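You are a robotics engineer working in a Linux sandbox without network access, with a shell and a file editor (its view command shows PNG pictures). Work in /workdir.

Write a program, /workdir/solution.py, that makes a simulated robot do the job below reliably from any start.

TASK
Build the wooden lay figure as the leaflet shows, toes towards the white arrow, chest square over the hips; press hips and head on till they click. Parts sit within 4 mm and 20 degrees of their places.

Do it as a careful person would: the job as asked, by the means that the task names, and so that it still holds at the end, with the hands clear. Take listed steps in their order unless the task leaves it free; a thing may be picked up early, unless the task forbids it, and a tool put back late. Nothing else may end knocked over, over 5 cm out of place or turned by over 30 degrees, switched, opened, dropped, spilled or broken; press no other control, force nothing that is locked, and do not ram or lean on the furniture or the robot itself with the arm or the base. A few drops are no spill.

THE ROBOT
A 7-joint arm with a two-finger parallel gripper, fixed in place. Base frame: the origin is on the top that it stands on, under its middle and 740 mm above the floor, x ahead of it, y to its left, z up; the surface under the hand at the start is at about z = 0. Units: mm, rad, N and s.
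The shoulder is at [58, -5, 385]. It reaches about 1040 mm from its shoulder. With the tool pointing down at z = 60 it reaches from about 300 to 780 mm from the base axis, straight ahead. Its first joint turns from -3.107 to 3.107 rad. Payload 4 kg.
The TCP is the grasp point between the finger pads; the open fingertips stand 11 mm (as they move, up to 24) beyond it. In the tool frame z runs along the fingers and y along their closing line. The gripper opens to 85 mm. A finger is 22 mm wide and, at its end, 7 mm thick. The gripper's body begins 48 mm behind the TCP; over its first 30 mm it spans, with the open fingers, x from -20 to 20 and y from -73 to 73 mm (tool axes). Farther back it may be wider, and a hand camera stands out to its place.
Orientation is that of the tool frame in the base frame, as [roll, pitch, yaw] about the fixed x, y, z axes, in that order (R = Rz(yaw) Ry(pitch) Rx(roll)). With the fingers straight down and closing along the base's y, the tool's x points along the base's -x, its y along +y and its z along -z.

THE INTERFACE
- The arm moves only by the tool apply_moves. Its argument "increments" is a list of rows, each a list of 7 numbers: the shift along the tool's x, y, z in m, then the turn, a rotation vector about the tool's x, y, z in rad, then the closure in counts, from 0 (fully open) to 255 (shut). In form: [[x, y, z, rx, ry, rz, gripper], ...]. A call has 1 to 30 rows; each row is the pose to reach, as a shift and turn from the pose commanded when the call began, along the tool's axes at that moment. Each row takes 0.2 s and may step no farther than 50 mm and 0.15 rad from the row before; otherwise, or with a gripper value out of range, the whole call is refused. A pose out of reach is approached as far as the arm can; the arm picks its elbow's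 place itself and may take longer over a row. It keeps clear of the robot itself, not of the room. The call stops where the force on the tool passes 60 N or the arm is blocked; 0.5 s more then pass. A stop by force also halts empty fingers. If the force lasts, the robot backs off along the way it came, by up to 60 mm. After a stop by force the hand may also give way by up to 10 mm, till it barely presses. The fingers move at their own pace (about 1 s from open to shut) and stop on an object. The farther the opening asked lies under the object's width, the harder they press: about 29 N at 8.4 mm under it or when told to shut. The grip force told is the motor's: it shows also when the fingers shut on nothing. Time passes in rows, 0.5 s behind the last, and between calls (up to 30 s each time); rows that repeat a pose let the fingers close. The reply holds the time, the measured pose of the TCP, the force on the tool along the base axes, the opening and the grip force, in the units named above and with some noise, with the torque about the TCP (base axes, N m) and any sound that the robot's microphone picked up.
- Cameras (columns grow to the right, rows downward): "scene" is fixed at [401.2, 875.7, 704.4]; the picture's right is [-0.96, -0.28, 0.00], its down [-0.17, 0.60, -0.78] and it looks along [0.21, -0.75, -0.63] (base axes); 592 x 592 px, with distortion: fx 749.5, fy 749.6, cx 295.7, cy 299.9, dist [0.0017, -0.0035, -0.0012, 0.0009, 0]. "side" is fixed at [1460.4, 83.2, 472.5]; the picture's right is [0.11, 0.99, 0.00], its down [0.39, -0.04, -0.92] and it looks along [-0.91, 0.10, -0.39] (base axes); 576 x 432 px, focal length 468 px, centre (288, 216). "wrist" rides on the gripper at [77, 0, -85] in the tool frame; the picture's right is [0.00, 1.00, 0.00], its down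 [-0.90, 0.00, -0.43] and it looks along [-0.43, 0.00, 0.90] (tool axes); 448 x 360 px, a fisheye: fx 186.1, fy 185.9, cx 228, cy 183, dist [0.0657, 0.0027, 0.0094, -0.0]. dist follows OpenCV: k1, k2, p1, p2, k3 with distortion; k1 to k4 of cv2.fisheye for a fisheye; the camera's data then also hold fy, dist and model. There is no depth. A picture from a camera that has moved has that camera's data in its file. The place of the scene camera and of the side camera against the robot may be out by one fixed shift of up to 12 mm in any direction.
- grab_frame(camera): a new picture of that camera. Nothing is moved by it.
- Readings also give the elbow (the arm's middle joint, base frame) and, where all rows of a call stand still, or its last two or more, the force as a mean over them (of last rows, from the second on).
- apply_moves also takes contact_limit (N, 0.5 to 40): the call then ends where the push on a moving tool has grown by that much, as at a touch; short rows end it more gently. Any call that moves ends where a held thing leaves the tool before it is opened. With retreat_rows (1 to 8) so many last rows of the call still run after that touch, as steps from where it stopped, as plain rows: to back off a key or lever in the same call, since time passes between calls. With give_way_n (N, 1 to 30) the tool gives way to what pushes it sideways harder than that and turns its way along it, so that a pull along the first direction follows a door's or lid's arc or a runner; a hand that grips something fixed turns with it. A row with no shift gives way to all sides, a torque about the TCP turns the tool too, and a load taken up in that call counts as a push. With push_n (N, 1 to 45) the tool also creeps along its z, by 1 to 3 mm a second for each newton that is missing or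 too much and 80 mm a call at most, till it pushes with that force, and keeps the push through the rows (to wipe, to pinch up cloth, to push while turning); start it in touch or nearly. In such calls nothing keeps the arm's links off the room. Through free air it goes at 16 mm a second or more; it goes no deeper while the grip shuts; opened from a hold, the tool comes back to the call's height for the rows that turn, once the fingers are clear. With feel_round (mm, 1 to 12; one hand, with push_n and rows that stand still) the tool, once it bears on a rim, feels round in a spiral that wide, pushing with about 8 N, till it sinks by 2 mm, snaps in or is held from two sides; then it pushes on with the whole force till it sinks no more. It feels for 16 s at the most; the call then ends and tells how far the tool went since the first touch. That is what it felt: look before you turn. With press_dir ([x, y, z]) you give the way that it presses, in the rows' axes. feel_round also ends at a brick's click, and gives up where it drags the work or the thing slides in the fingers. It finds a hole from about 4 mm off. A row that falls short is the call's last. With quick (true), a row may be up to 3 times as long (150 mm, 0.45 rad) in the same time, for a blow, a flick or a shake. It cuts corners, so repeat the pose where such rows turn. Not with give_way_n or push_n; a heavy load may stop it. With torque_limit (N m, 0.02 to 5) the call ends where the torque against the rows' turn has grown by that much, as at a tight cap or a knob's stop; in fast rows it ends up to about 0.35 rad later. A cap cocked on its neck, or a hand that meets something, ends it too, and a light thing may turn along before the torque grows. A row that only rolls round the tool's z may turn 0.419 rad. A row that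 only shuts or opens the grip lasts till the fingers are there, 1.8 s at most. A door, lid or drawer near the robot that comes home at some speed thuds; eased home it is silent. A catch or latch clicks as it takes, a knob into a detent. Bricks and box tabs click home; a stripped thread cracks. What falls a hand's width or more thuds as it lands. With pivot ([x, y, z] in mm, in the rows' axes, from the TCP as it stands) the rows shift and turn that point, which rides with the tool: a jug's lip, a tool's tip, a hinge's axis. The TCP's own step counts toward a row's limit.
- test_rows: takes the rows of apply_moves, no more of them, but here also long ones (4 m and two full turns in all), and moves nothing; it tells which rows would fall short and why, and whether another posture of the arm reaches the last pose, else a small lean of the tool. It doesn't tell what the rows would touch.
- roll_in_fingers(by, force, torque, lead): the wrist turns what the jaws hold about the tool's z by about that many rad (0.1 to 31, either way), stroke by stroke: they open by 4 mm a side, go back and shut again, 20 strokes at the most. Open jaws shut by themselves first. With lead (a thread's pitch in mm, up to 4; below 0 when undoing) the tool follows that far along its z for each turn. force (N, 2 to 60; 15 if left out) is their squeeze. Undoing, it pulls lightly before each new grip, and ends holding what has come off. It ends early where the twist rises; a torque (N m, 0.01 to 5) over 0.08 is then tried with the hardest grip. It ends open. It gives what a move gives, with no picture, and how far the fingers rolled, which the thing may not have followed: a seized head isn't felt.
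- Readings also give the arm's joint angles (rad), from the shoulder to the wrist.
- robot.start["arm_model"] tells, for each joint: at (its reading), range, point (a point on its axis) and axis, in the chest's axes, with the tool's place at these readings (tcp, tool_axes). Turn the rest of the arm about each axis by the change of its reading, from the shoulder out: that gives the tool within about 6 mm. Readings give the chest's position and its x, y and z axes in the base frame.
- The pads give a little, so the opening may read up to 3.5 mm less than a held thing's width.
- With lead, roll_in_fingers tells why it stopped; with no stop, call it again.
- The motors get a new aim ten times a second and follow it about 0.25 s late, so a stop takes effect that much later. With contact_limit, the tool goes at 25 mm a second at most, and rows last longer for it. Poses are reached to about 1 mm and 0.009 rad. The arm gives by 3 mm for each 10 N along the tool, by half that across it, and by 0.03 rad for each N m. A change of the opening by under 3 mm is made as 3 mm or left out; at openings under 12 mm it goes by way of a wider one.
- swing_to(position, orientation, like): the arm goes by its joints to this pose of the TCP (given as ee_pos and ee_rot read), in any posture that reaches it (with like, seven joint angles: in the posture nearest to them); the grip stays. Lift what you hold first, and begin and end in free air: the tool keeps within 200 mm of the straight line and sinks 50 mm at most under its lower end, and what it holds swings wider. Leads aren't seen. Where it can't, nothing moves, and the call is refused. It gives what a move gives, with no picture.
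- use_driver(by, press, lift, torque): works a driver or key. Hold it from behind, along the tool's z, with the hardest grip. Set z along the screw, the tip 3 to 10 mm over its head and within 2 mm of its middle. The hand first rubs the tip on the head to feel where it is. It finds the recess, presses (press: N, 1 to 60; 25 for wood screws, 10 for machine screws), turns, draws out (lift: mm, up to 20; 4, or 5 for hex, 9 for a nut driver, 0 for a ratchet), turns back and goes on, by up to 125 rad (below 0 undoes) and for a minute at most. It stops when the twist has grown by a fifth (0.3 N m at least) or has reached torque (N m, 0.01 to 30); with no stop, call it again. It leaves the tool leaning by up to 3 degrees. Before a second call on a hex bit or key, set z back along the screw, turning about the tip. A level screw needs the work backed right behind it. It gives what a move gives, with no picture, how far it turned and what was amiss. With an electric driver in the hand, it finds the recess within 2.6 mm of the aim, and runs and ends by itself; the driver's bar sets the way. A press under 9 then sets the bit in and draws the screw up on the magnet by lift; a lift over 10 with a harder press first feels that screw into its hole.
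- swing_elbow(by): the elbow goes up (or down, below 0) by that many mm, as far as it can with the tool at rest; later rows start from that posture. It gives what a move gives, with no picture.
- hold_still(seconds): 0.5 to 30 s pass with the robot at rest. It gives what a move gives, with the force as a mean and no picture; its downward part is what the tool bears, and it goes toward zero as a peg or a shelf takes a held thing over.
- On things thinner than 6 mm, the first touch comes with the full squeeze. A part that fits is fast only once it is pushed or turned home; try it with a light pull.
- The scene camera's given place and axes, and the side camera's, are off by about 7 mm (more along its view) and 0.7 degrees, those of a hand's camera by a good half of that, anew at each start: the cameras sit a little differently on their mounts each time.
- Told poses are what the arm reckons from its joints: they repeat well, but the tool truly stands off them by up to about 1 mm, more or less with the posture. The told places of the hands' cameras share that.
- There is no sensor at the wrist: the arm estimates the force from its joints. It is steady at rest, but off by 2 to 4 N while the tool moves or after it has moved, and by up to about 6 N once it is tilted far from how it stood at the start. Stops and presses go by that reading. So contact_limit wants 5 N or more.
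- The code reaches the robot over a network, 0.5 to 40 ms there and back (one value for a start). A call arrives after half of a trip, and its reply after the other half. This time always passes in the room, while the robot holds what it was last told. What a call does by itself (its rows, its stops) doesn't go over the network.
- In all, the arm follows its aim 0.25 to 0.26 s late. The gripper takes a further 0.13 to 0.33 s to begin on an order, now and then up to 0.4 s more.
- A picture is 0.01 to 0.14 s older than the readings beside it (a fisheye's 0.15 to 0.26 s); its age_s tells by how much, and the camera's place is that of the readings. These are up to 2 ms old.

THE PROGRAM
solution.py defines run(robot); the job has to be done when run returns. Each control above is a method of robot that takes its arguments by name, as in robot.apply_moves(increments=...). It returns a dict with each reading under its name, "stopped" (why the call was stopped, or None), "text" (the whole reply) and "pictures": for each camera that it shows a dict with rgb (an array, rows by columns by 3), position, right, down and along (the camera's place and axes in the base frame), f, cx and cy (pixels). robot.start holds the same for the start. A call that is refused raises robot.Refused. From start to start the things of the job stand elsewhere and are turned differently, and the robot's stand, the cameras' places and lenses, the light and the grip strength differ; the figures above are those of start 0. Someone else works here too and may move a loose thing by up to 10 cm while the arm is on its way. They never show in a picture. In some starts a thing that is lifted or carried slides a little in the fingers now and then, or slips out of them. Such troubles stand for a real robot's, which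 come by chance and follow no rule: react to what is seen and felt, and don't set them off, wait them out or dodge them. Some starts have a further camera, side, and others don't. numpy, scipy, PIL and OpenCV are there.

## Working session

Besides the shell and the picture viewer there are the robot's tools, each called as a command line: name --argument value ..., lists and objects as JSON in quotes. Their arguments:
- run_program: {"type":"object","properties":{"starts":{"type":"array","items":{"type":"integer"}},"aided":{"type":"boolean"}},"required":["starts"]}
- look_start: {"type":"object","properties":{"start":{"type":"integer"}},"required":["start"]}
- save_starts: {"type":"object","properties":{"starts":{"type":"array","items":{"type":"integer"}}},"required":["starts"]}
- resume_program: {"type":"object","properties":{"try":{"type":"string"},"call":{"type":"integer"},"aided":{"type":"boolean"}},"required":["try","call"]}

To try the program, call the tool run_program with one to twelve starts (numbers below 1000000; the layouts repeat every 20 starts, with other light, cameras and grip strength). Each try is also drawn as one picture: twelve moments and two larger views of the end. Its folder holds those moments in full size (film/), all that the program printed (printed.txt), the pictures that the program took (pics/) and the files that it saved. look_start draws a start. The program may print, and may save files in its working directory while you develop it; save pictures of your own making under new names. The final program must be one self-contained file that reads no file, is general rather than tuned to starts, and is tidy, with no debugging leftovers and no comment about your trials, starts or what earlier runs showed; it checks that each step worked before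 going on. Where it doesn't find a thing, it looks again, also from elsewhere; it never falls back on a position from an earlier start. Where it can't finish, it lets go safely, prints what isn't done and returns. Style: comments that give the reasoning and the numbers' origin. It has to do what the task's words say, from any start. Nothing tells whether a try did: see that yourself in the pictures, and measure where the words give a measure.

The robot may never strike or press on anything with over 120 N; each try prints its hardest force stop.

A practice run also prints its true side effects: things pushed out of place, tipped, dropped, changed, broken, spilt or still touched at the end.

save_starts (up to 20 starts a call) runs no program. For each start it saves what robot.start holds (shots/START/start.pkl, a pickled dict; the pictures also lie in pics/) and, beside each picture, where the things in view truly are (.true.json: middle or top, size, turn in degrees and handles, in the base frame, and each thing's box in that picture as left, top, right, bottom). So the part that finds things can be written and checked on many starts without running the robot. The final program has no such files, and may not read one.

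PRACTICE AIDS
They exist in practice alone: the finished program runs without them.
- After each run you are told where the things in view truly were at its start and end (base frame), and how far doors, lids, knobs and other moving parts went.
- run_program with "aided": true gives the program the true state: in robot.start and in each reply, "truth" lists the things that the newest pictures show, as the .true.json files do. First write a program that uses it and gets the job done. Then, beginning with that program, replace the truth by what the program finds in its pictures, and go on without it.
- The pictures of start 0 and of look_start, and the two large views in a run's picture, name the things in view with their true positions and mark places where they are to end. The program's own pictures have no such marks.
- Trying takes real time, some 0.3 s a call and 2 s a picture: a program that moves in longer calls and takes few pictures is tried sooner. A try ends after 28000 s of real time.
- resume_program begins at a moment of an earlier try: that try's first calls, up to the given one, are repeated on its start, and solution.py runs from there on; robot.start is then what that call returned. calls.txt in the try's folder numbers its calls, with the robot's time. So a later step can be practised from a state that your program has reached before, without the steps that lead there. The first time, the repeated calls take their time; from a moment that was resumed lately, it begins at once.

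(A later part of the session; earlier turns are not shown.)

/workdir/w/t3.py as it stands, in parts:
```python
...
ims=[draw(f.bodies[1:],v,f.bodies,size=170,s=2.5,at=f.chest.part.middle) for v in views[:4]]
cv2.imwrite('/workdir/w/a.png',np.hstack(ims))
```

run_program --starts '[280,281,282,283,284,285,286,287,288,289]'

```text
start 280: the program ran to its end; ended at 1147 s after 796 calls; force stops 0; side effects: none; picture: runs/048_start280/film.png
truly, at the start (base frame, mm): figure shin middle [659.0, -14.0, 40.0], turned 5.0 degrees; figure thigh middle [731.0, 9.0, 37.0], turned 80.0 degrees; figure shin middle [359.0, 139.0, 40.0], turned -128.0 degrees; figure thigh middle [474.0, 167.0, 37.0], turned 123.0 degrees; figure waist ball middle [709.0, -70.0, 17.0], turned -115.0 degrees; figure chest middle [677.0, 147.0, 34.0], turned 24.0 degrees; figure arm middle [543.0, 395.0, 6.0], turned -155.0 degrees; figure arm middle [517.0, 310.0, 15.0], turned -48.0 degrees; figure hips middle [877.0, 12.0, 15.0], turned 58.0 degrees; figure head middle [335.0, 343.0, 14.0], turned -179.0 degrees; lay figure board middle [576.0, 110.0, 55.0], turned 135.0 degrees; figure stand middle [562.0, 96.0, 80.0], turned 135.0 degrees; folded yellow t-shirt middle [120.0, 332.0, 37.0], turned 136.0 degrees; folded yellow t-shirt middle [116.0, 322.0, 16.0], turned 134.0 degrees; shirt board middle [120.0, 325.0, 3.0], turned 135.0 degrees
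truly, at the end (base frame, mm): figure shin middle [578.0, 94.0, 56.0], turned 138.0 degrees; figure thigh middle [572.0, 87.0, 115.0], turned -110.0 degrees; figure shin middle [561.0, 112.0, 56.0], turned 136.0 degrees; figure thigh middle [554.0, 105.0, 115.0], turned -87.0 degrees; figure waist ball middle [562.0, 96.0, 179.0], turned 5.0 degrees; figure chest middle [562.0, 96.0, 212.0], turned 135.0 degrees; figure arm middle [583.0, 75.0, 196.0], turned -44.0 degrees; figure arm middle [542.0, 116.0, 196.0], turned 134.0 degrees; figure hips middle [563.0, 96.0, 194.0], turned 135.0 degrees; figure head middle [563.0, 97.0, 259.0], turned 165.0 degrees; lay figure leaflet middle [383.0, -112.0, 133.0], turned 138.0 degrees; figure stand middle [563.0, 96.0, 80.0], turned 135.0 degrees; lay figure board middle [576.0, 110.0, 55.0], turned 135.0 degrees
Setback: the hips slipped out of the fingers.
Setback: the hips does not lie as was thought.
The figure is built.

start 281: the program ran to its end; ended at 1243 s after 852 calls; force stops 0; side effects: none; picture: runs/048_start281/film.png
truly, at the start (base frame, mm): figure shin middle [497.0, 239.0, 40.0], turned 127.0 degrees; figure thigh middle [440.0, 76.0, 37.0], turned 155.0 degrees; figure shin middle [363.0, 539.0, 40.0], turned 65.0 degrees; figure thigh middle [635.0, 445.0, 28.0], turned 83.0 degrees; figure waist ball middle [490.0, 154.0, 17.0], turned 33.0 degrees; figure chest middle [613.0, 320.0, 34.0], turned 132.0 degrees; figure arm middle [603.0, 633.0, 15.0], turned 60.0 degrees; figure arm middle [424.0, 549.0, 15.0], turned 80.0 degrees; figure hips middle [372.0, 149.0, 16.0], turned -99.0 degrees; figure head middle [500.0, 586.0, 21.0], turned -151.0 degrees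; yellow t-shirt middle [314.0, -101.0, 32.0], its own corners (two of the hem, then the upper outer ends) [[300.0, -16.0, 2.0], [318.0, -93.0, 1.0], [216.0, -149.0, 1.0], [388.0, -44.0, 1.0]], the middle of its top edge [287.0, -191.0, 2.0], 21% lying open; figure stand middle [465.0, 370.0, 80.0], turned 90.0 degrees; lay figure board middle [485.0, 370.0, 55.0], turned 90.0 degrees
truly, at the end (base frame, mm): figure shin middle [475.0, 358.0, 56.0], turned 90.0 degrees; figure thigh middle [466.0, 358.0, 115.0], turned 94.0 degrees; figure shin middle [476.0, 386.0, 56.0], turned 99.0 degrees; figure thigh middle [466.0, 384.0, 115.0], turned -47.0 degrees; figure waist ball middle [466.0, 371.0, 179.0], turned 150.0 degrees; figure chest middle [466.0, 371.0, 212.0], turned 91.0 degrees; figure arm middle [467.0, 342.0, 196.0], turned -87.0 degrees; figure arm middle [465.0, 400.0, 196.0], turned 91.0 degrees; figure hips middle [465.0, 371.0, 194.0], turned 89.0 degrees; figure head middle [465.0, 371.0, 259.0], turned -90.0 degrees; lay figure leaflet middle [170.0, 358.0, 133.0], turned 85.0 degrees
Setback: a swing ended early (the held thing left the tool; the commanded pose is now the measured one).
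Setback: the arm slipped out of the fingers.
The figure is built.

start 282: the program ran to its end; ended at 2102 s after 1363 calls; force stops 0; side effects: none; picture: runs/048_start282/film.png
truly, at the start (base frame, mm): figure shin middle [385.0, 111.0, 40.0], turned -171.0 degrees; figure thigh middle [420.0, 188.0, 37.0], turned 48.0 degrees; figure shin middle [373.0, 243.0, 40.0], turned -29.0 degrees; figure thigh middle [357.0, 534.0, 37.0], turned 53.0 degrees; figure waist ball middle [585.0, 40.0, 12.0], turned 143.0 degrees; figure chest middle [571.0, 447.0, 34.0], turned -107.0 degrees; figure arm middle [653.0, 567.0, 6.0], turned 176.0 degrees; figure arm middle [455.0, 542.0, 15.0], turned 100.0 degrees; figure hips middle [485.0, 243.0, 19.0], turned -134.0 degrees; figure head middle [502.0, 679.0, 21.0], turned -36.0 degrees; yellow t-shirt middle [314.0, -101.0, 32.0], its own corners (two of the hem, then the upper outer ends) [[300.0, -16.0, 2.0], [318.0, -93.0, 1.0], [216.0, -149.0, 1.0], [388.0, -44.0, 1.0]], the middle of its top edge [287.0, -191.0, 2.0], 21% lying open; figure stand middle [465.0, 370.0, 80.0], turned 90.0 degrees
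truly, at the end (base frame, mm): figure shin middle [475.0, 385.0, 56.0], turned 100.0 degrees; figure thigh middle [465.0, 383.0, 115.0], turned -166.0 degrees; figure shin middle [475.0, 358.0, 56.0], turned 90.0 degrees; figure thigh middle [465.0, 358.0, 115.0], turned 126.0 degrees; figure waist ball middle [464.0, 370.0, 179.0], turned -53.0 degrees; figure chest middle [465.0, 370.0, 212.0], turned -89.0 degrees; figure arm middle [465.0, 341.0, 196.0], turned -90.0 degrees; figure arm middle [465.0, 400.0, 196.0], turned 85.0 degrees; figure hips middle [465.0, 371.0, 194.0], turned -90.0 degrees; figure head middle [464.0, 372.0, 259.0], turned -75.0 degrees; lay figure leaflet middle [191.0, 359.0, 133.0], turned 87.0 degrees
truly, parts that move: brown mailer right front ear turns from 90 (shut) to 0 (open) degrees: -0 at the start, -0 to -0 on the way, -0 at the end; brown mailer front wall turns from 90 (shut) to 0 (open) degrees: 0 at the start, 0 to 0 on the way, 0 at the end
Setback: a swing ended early (the held thing left the tool; the commanded pose is now the measured one).
Setback: the hips slipped out of the fingers.
Setback: the arm does not lie as was thought.
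Setback: the arm met something on its way down.
Setback: the arm does not lie as was thought.
Setback: the arm does not lie as was thought.
Setback: the arm does not lie as was thought.
Setback: a swing ended early (the held thing left the tool; the commanded pose is now the measured one).
Setback: the arm slipped out of the fingers.
Setback: the arm does not lie as was thought.
Setback: the arm slipped out of the fingers.
Setback: a swing ended early (the held thing left the tool; the commanded pose is now the measured one).
Setback: the arm slipped out of the fingers.
Setback: a swing ended early (the held thing left the tool; the commanded pose is now the measured one).
The figure is built.

start 283: the program ran to its end; ended at 1286 s after 842 calls; force stops 0; side effects: none; picture: runs/048_start283/film.png
truly, at the start (base frame, mm): figure shin middle [409.0, 123.0, 40.0], turned -178.0 degrees; figure thigh middle [367.0, 101.0, 37.0], turned -73.0 degrees; figure shin middle [331.0, 266.0, 31.0], turned -74.0 degrees; figure thigh middle [354.0, 383.0, 37.0], turned 52.0 degrees; figure waist ball middle [488.0, 124.0, 17.0], turned 29.0 degrees; figure chest middle [584.0, 330.0, 34.0], turned 126.0 degrees; figure arm middle [510.0, 539.0, 16.0], turned -150.0 degrees; figure arm middle [382.0, 626.0, 15.0], turned -169.0 degrees; figure hips middle [626.0, 99.0, 16.0], turned -6.0 degrees; figure head middle [506.0, 610.0, 22.0], turned -2.0 degrees; lay figure leaflet middle [179.0, 372.0, 133.0], turned 86.0 degrees; figure stand middle [465.0, 370.0, 80.0], turned 90.0 degrees; lay figure board middle [485.0, 370.0, 55.0], turned 90.0 degrees
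truly, at the end (base frame, mm): figure shin middle [476.0, 355.0, 56.0], turned 87.0 degrees; figure thigh middle [466.0, 381.0, 115.0], turned 166.0 degrees; figure shin middle [476.0, 382.0, 56.0], turned 91.0 degrees; figure thigh middle [466.0, 356.0, 115.0], turned 154.0 degrees; figure waist ball middle [466.0, 369.0, 179.0], turned -93.0 degrees; figure chest middle [466.0, 369.0, 212.0], turned -90.0 degrees; figure arm middle [466.0, 339.0, 196.0], turned -89.0 degrees; figure arm middle [465.0, 398.0, 196.0], turned 89.0 degrees; figure hips middle [466.0, 369.0, 194.0], turned 90.0 degrees; figure head middle [467.0, 368.0, 259.0], turned 137.0 degrees; lay figure leaflet middle [179.0, 372.0, 133.0], turned 86.0 degrees; figure stand middle [466.0, 369.0, 80.0], turned 90.0 degrees; lay figure board middle [485.0, 370.0, 55.0], turned 90.0 degrees
The figure is built.

start 284: the program ran to its end; ended at 1127 s after 770 calls; force stops 0; side effects: none; picture: runs/048_start284/film.png
truly, at the start (base frame, mm): figure shin middle [684.0, -166.0, 40.0], turned -167.0 degrees; figure thigh middle [818.0, 51.0, 37.0], turned 33.0 degrees; figure shin middle [211.0, 214.0, 9.0], turned 10.0 degrees; figure thigh middle [402.0, 129.0, 37.0], turned -87.0 degrees; figure waist ball middle [859.0, -57.0, 17.0], turned 33.0 degrees; figure chest middle [620.0, 234.0, 34.0], turned -165.0 degrees; figure arm middle [505.0, 363.0, 20.0], turned -92.0 degrees; figure arm middle [475.0, 371.0, 13.0], turned 104.0 degrees; figure hips middle [733.0, -12.0, 19.0], turned -130.0 degrees; figure head middle [318.0, 356.0, 12.0], turned 150.0 degrees; figure stand middle [562.0, 96.0, 80.0], turned 135.0 degrees; lay figure board middle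 [576.0, 110.0, 55.0], turned 135.0 degrees
truly, at the end (base frame, mm): figure shin middle [579.0, 94.0, 56.0], turned 134.0 degrees; figure thigh middle [553.0, 105.0, 115.0], turned -163.0 degrees; figure shin middle [560.0, 112.0, 56.0], turned 138.0 degrees; figure thigh middle [571.0, 87.0, 115.0], turned 49.0 degrees; figure waist ball middle [563.0, 96.0, 179.0], turned -27.0 degrees; figure chest middle [562.0, 96.0, 212.0], turned -44.0 degrees; figure arm middle [584.0, 75.0, 196.0], turned -44.0 degrees; figure arm middle [541.0, 116.0, 196.0], turned 134.0 degrees; figure hips middle [562.0, 96.0, 194.0], turned 136.0 degrees; figure head middle [563.0, 98.0, 259.0], turned 121.0 degrees; figure stand middle [562.0, 96.0, 80.0], turned 135.0 degrees; lay figure leaflet middle [397.0, -144.0, 133.0], turned 143.0 degrees; lay figure board middle [576.0, 110.0, 55.0], turned 135.0 degrees
Setback: the arm does not lie as was thought.
The figure is built.

start 285: the program ran to its end; ended at 1125 s after 777 calls; force stops 0; side effects: none; picture: runs/048_start285/film.png
truly, at the start (base frame, mm): figure shin middle [741.0, -52.0, 40.0], turned 150.0 degrees; figure thigh middle [762.0, -208.0, 37.0], turned -37.0 degrees; figure shin middle [544.0, 146.0, 40.0], turned 42.0 degrees; figure thigh middle [572.0, -125.0, 37.0], turned 101.0 degrees; figure waist ball middle [862.0, -114.0, 17.0], turned 59.0 degrees; figure chest middle [663.0, 109.0, 34.0], turned -167.0 degrees; figure arm middle [261.0, 180.0, 14.0], turned 40.0 degrees; figure arm middle [505.0, 231.0, 15.0], turned -132.0 degrees; figure hips middle [747.0, -271.0, 15.0], turned 71.0 degrees; figure head middle [383.0, 221.0, 21.0], turned 128.0 degrees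; lay figure board middle [576.0, 39.0, 55.0], turned 135.0 degrees; figure stand middle [562.0, 25.0, 80.0], turned 135.0 degrees
truly, at the end (base frame, mm): figure shin middle [561.0, 41.0, 56.0], turned 136.0 degrees; figure thigh middle [553.0, 34.0, 115.0], turned -100.0 degrees; figure shin middle [579.0, 24.0, 56.0], turned 135.0 degrees; figure thigh middle [571.0, 16.0, 115.0], turned -122.0 degrees; figure waist ball middle [563.0, 25.0, 179.0], turned -32.0 degrees; figure chest middle [563.0, 25.0, 212.0], turned -44.0 degrees; figure arm middle [584.0, 4.0, 196.0], turned -47.0 degrees; figure arm middle [542.0, 46.0, 196.0], turned 135.0 degrees; figure hips middle [563.0, 25.0, 194.0], turned 136.0 degrees; figure head middle [563.0, 25.0, 259.0], turned -105.0 degrees; figure stand middle [563.0, 25.0, 80.0], turned 135.0 degrees; lay figure leaflet middle [397.0, -190.0, 133.0], turned 128.0 degrees; lay figure board middle [576.0, 39.0, 55.0], turned 135.0 degrees
truly, parts that move: brown mailer right front ear turns from 90 (shut) to 0 (open) degrees: -0 at the start, -0 to -0 on the way, -0 at the end; brown mailer front wall turns from 90 (shut) to 0 (open) degrees: 0 at the start, 0 to 0 on the way, 0 at the end; brown mailer left front ear turns from 90 (shut) to 0 (open) degrees: -0 at the start, -0 to -0 on the way, -0 at the end
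The figure is built.

start 286: the program ran to its end; ended at 1060 s after 724 calls; force stops 0; side effects: none; picture: runs/048_start286/film.png
truly, at the start (base frame, mm): figure shin middle [606.0, 30.0, 40.0], turned 130.0 degrees; figure thigh middle [379.0, 120.0, 37.0], turned 79.0 degrees; figure shin middle [614.0, 412.0, 40.0], turned 88.0 degrees; figure thigh middle [633.0, 360.0, 28.0], turned -148.0 degrees; figure waist ball middle [574.0, -45.0, 17.0], turned -155.0 degrees; figure chest middle [617.0, 291.0, 34.0], turned -52.0 degrees; figure arm middle [657.0, 461.0, 6.0], turned -159.0 degrees; figure arm middle [382.0, 470.0, 15.0], turned -19.0 degrees; figure hips middle [347.0, 2.0, 15.0], turned -168.0 degrees; figure head middle [533.0, 480.0, 21.0], turned -65.0 degrees; yellow t-shirt middle [314.0, -201.0, 32.0], its own corners (two of the hem, then the upper outer ends) [[300.0, -116.0, 2.0], [318.0, -193.0, 1.0], [216.0, -249.0, 1.0], [388.0, -144.0, 1.0]], the middle of its top edge [286.0, -291.0, 2.0], 21% lying open
truly, at the end (base frame, mm): figure shin middle [476.0, 282.0, 56.0], turned 90.0 degrees; figure thigh middle [465.0, 282.0, 115.0], turned -38.0 degrees; figure shin middle [476.0, 257.0, 56.0], turned 90.0 degrees; figure thigh middle [465.0, 257.0, 115.0], turned 18.0 degrees; figure waist ball middle [466.0, 269.0, 179.0], turned -123.0 degrees; figure chest middle [466.0, 269.0, 212.0], turned -91.0 degrees; figure arm middle [466.0, 240.0, 196.0], turned -89.0 degrees; figure arm middle [466.0, 299.0, 196.0], turned 93.0 degrees; figure hips middle [465.0, 270.0, 194.0], turned 90.0 degrees; figure head middle [465.0, 270.0, 259.0], turned -75.0 degrees; figure stand middle [465.0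, 270.0, 80.0], turned 90.0 degrees; lay figure leaflet middle [196.0, 330.0, 133.0], turned 100.0 degrees
Setback: the arm does not lie as was thought.
The figure is built.

start 287: the program ran to its end; ended at 1212 s after 803 calls; force stops 0; side effects: none; picture: runs/048_start287/film.png
truly, at the start (base frame, mm): figure shin middle [441.0, 57.0, 40.0], turned -29.0 degrees; figure thigh middle [648.0, 73.0, 10.0], turned -76.0 degrees; figure shin middle [363.0, 329.0, 40.0], turned -168.0 degrees; figure thigh middle [385.0, 461.0, 37.0], turned -86.0 degrees; figure waist ball middle [564.0, 32.0, 8.0], turned 139.0 degrees; figure chest middle [581.0, 334.0, 34.0], turned -109.0 degrees; figure arm middle [378.0, 662.0, 15.0], turned 83.0 degrees; figure arm middle [488.0, 555.0, 15.0], turned -116.0 degrees; figure hips middle [663.0, 174.0, 11.0], turned 46.0 degrees; figure head middle [485.0, 605.0, 21.0], turned 50.0 degrees; lay figure leaflet middle [173.0, 415.0, 133.0], turned 82.0 degrees; figure stand middle [465.0, 370.0, 80.0], turned 90.0 degrees; lay figure board middle [485.0, 370.0, 55.0], turned 90.0 degrees
truly, at the end (base frame, mm): figure shin middle [476.0, 384.0, 56.0], turned 92.0 degrees; figure thigh middle [466.0, 358.0, 115.0], turned 87.0 degrees; figure shin middle [476.0, 357.0, 56.0], turned 89.0 degrees; figure thigh middle [467.0, 384.0, 115.0], turned 6.0 degrees; figure waist ball middle [466.0, 371.0, 179.0], turned -131.0 degrees; figure chest middle [466.0, 371.0, 212.0], turned -93.0 degrees; figure arm middle [468.0, 400.0, 196.0], turned 83.0 degrees; figure arm middle [465.0, 341.0, 196.0], turned -90.0 degrees; figure hips middle [466.0, 371.0, 194.0], turned 90.0 degrees; figure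 head middle [466.0, 371.0, 259.0], turned -89.0 degrees; lay figure leaflet middle [173.0, 415.0, 133.0], turned 82.0 degrees; figure stand middle [466.0, 371.0, 80.0], turned 90.0 degrees; lay figure board middle [485.0, 370.0, 55.0], turned 90.0 degrees
The figure is built.

start 288: the program ran to its end; ended at 1151 s after 800 calls; force stops 0; side effects: none; picture: runs/048_start288/film.png
truly, at the start (base frame, mm): figure shin middle [593.0, 126.0, 40.0], turned 66.0 degrees; figure thigh middle [648.0, 43.0, 10.0], turned -94.0 degrees; figure shin middle [447.0, 162.0, 40.0], turned 10.0 degrees; figure thigh middle [586.0, 388.0, 37.0], turned 121.0 degrees; figure waist ball middle [484.0, -40.0, 17.0], turned -87.0 degrees; figure chest middle [611.0, 311.0, 34.0], turned -179.0 degrees; figure arm middle [437.0, 475.0, 15.0], turned -130.0 degrees; figure arm middle [524.0, 461.0, 15.0], turned -157.0 degrees; figure hips middle [347.0, -48.0, 17.0], turned -116.0 degrees; figure head middle [503.0, 553.0, 21.0], turned -12.0 degrees; figure stand middle [465.0, 270.0, 80.0], turned 90.0 degrees; lay figure board middle [485.0, 270.0, 55.0], turned 90.0 degrees; lay figure leaflet middle [184.0, 348.0, 133.0], turned 75.0 degrees
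truly, at the end (base frame, mm): figure shin middle [476.0, 283.0, 56.0], turned 91.0 degrees; figure thigh middle [465.0, 257.0, 115.0], turned -27.0 degrees; figure shin middle [476.0, 256.0, 56.0], turned 89.0 degrees; figure thigh middle [465.0, 283.0, 115.0], turned -87.0 degrees; figure waist ball middle [465.0, 270.0, 179.0], turned 5.0 degrees; figure chest middle [466.0, 270.0, 212.0], turned 91.0 degrees; figure arm middle [466.0, 240.0, 196.0], turned -93.0 degrees; figure arm middle [465.0, 299.0, 196.0], turned 92.0 degrees; figure hips middle [465.0, 270.0, 194.0], turned -91.0 degrees; figure head middle [465.0, 271.0, 259.0], turned -75.0 degrees; figure stand middle [465.0, 270.0, 80.0], turned 90.0 degrees; lay figure leaflet middle [184.0, 348.0, 133.0], turned 75.0 degrees; lay figure board middle [485.0, 270.0, 55.0], turned 90.0 degrees
The figure is built.

start 289: the program ran to its end; ended at 1131 s after 804 calls; force stops 0; side effects: none; picture: runs/048_start289/film.png
truly, at the start (base frame, mm): figure shin middle [438.0, 69.0, 40.0], turned -63.0 degrees; figure thigh middle [517.0, 128.0, 37.0], turned 162.0 degrees; figure shin middle [361.0, 377.0, 40.0], turned 81.0 degrees; figure thigh middle [476.0, 416.0, 37.0], turned -53.0 degrees; figure waist ball middle [469.0, -6.0, 17.0], turned -114.0 degrees; figure chest middle [604.0, 290.0, 34.0], turned 116.0 degrees; figure arm middle [436.0, 476.0, 15.0], turned 96.0 degrees; figure arm middle [616.0, 426.0, 14.0], turned -36.0 degrees; figure hips middle [602.0, 18.0, 16.0], turned 92.0 degrees; figure head middle [496.0, 613.0, 13.0], turned 73.0 degrees; lay figure leaflet middle [180.0, 386.0, 133.0], turned 102.0 degrees; folded yellow t-shirt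 middle [320.0, 750.0, 37.0], turned 91.0 degrees; folded yellow t-shirt middle [310.0, 746.0, 16.0], turned 89.0 degrees; shirt board middle [315.0, 745.0, 3.0], turned 90.0 degrees; figure stand middle [465.0, 270.0, 80.0], turned 90.0 degrees
truly, at the end (base frame, mm): figure shin middle [475.0, 259.0, 56.0], turned 90.0 degrees; figure thigh middle [464.0, 284.0, 115.0], turned -55.0 degrees; figure shin middle [475.0, 284.0, 56.0], turned 92.0 degrees; figure thigh middle [465.0, 258.0, 115.0], turned 97.0 degrees; figure waist ball middle [465.0, 272.0, 179.0], turned 7.0 degrees; figure chest middle [465.0, 272.0, 212.0], turned 91.0 degrees; figure arm middle [466.0, 242.0, 196.0], turned -90.0 degrees; figure arm middle [465.0, 301.0, 196.0], turned 87.0 degrees; figure hips middle [465.0, 271.0, 194.0], turned -90.0 degrees; figure head middle [464.0, 272.0, 259.0], turned -180.0 degrees; figure stand middle [465.0, 271.0, 80.0], turned 90.0 degrees; lay figure board middle [485.0, 270.0, 55.0], turned 90.0 degrees
The figure is built.
```

```bash
cd /workdir; cmp solution.py bak/solution_048.py && echo same; ls runs/048_start282 runs/048_start282/film; cat runs/048_start28*/printed.txt | grep -v -E "^Setback|built" | head; cat > w/chk.py <<'E'
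import numpy as np
# end states as told: stand (or hips where the stand is not listed), shins, thighs, ball, chest, arms, hips, head
E={
280:dict(st=(563,96,135),sh=[(578,94,56,138),(561,112,56,136)],th=[(572,87,115),(554,105,115)],ba=(562,96,179),ch=(562,96,212,135),ar=[(583,75,196,-44),(542,116,196,134)],hi=(563,96,194,135),he=(563,97,259)),
281:dict(st=(465,371,90),sh=[(475,358,56,90),(476,386,56,99)],th=[(466,358,115),(466,384,115)],ba=(466,371,179),ch=(466,371,212,91),ar=[(467,342,196,-87),(465,400,196,91)],hi=(465,371,194,89),he=(465,371,259)),
282:dict(st=(465,371,90),sh=[(475,385,56,100),(475,358,56,90)],th=[(465,383,115),(465,358,115)],ba=(464,370,179),ch=(465,370,212,-89),ar=[(465,341,196,-90),(465,400,196,85)],hi=(465,371,194,-90),he=(464,372,259)),
283:dict(st=(466,369,90),sh=[(476,355,56,87),(476,382,56,91)],th=[(466,381,115),(466,356,115)],ba=(466,369,179),ch=(466,369,212,-90),ar=[(466,339,196,-89),(465,398,196,89)],hi=(466,369,194,90),he=(467,368,259)),
284:dict(st=(562,96,135),sh=[(579,94,56,134),(560,112,56,138)],th=[(553,105,115),(571,87,115)],ba=(563,96,179),ch=(562,96,212,-44),ar=[(584,75,196,-44),(541,116,196,134)],hi=(562,96,194,136),he=(563,98,259)),
285:dict(st=(563,25,135),sh=[(561,41,56,136),(579,24,56,135)],th=[(553,34,115),(571,16,115)],ba=(563,25,179),ch=(563,25,212,-44),ar=[(584,4,196,-47),(542,46,196,135)],hi=(563,25,194,136),he=(563,25,259)),
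286:dict(st=(465,270,90),sh=[(476,282,56,90),(476,257,56,90)],th=[(465,282,115),(465,257,115)],ba=(466,269,179),ch=(466,269,212,-91),ar=[(466,240,196,-89),(466,299,196,93)],hi=(465,270,194,90),he=(465,270,259)),
287:dict(st=(466,371,90),sh=[(476,384,56,92),(476,357,56,89)],th=[(466,358,115),(467,384,115)],ba=(466,371,179),ch=(466,371,212,-93),ar=[(468,400,196,83),(465,341,196,-90)],hi=(466,371,194,90),he=(466,371,259)),
288:dict(st=(465,270,90),sh=[(476,283,56,91),(476,256,56,89)],th=[(465,257,115),(465,283,115)],ba=(465,270,179),ch=(466,270,212,91),ar=[(466,240,196,-93),(465,299,196,92)],hi=(465,270,194,-91),he=(465,271,259)),
289:dict(st=(465,271,90),sh=[(475,259,56,90),(475,284,56,92)],th=[(464,284,115),(465,258,115)],ba=(465,272,179),ch=(465,272,212,91),ar=[(466,242,196,-90),(465,301,196,87)],hi=(465,271,194,-90),he=(464,272,259))}
for s,e in E.items():
    x,y,a=e['st']; c,n=np.cos(np.radians(a)),np.sin(np.radians(a))
    loc=lambda p:np.array([abs(c*(p[0]-x)+n*(p[1]-y)),-n*(p[0]-x)+c*(p[1]-y),p[2]])
    d=[loc(p)-(13,-10.5,56) for p in e['sh']]+[loc(p)-(13,0,115) for p in e['th']]+[loc(p)-(29.8,0,196) for p in e['ar']]+[loc(e[k])-(0,0,z) for k,z in(('ba',179),('ch',212),('hi',194),('he',259.3))]
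    t=[abs((p[3]-a+180)%360-180) for p in e['sh']]+[abs((p[3]-a+90)%180-90) for p in e['ar']+[e['ch'],e['hi']]]
    print(s,'worst %.1f mm, %d deg'%(np.linalg.norm(d,axis=1).max(),max(t)))
E
python w/chk.py; python - <<'E'
import cv2,numpy as np
ims=[]
for s in range(280,290):
    im=cv2.imread(f'/workdir/runs/048_start{s}/film.png'); 
    import glob
    fs=sorted(glob.glob(f'/workdir/runs/048_start{s}/film/*'))
    a=cv2.imread(fs[-1]); 
    a=cv2.resize(a,(int(a.shape[1]*380/a.shape[0]),380)); b=np.zeros((380,400,3),np.uint8); w=min(400,a.shape[1]); o=(a.shape[1]-w)//2; b[:,:w]=a[:,o:o+w]
    cv2.putText(b,str(s),(5,25),0,0.8,(255,255,255),2); ims.append(b)
print(fs[-3:])
cv2.imwrite('/workdir/w/a.png',np.vstack([np.hstack(ims[:5]),np.hstack(ims[5:])]))
E
```

```text
same
runs/048_start282:
calls.txt
film
film.png
pics
printed.txt
solution.py

runs/048_start282/film:
00_0s.png
01_49s.png
02_131s.png
03_214s.png
04_332s.png
05_506s.png
06_695s.png
07_903s.png
08_1116s.png
09_1385s.png
10_1708s.png
11_2102s.png
280 worst 1.6 mm, 3 deg
281 worst 2.2 mm, 9 deg
282 worst 1.4 mm, 10 deg
283 worst 1.4 mm, 3 deg
284 worst 2.3 mm, 3 deg
285 worst 1.2 mm, 2 deg
286 worst 1.4 mm, 3 deg
287 worst 2.2 mm, 7 deg
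288 worst 1.1 mm, 3 deg
289 worst 1.4 mm, 3 deg
['/workdir/runs/048_start289/film/09_833s.png', '/workdir/runs/048_start289/film/10_977s.png', '/workdir/runs/048_start289/film/11_1131s.png']
```

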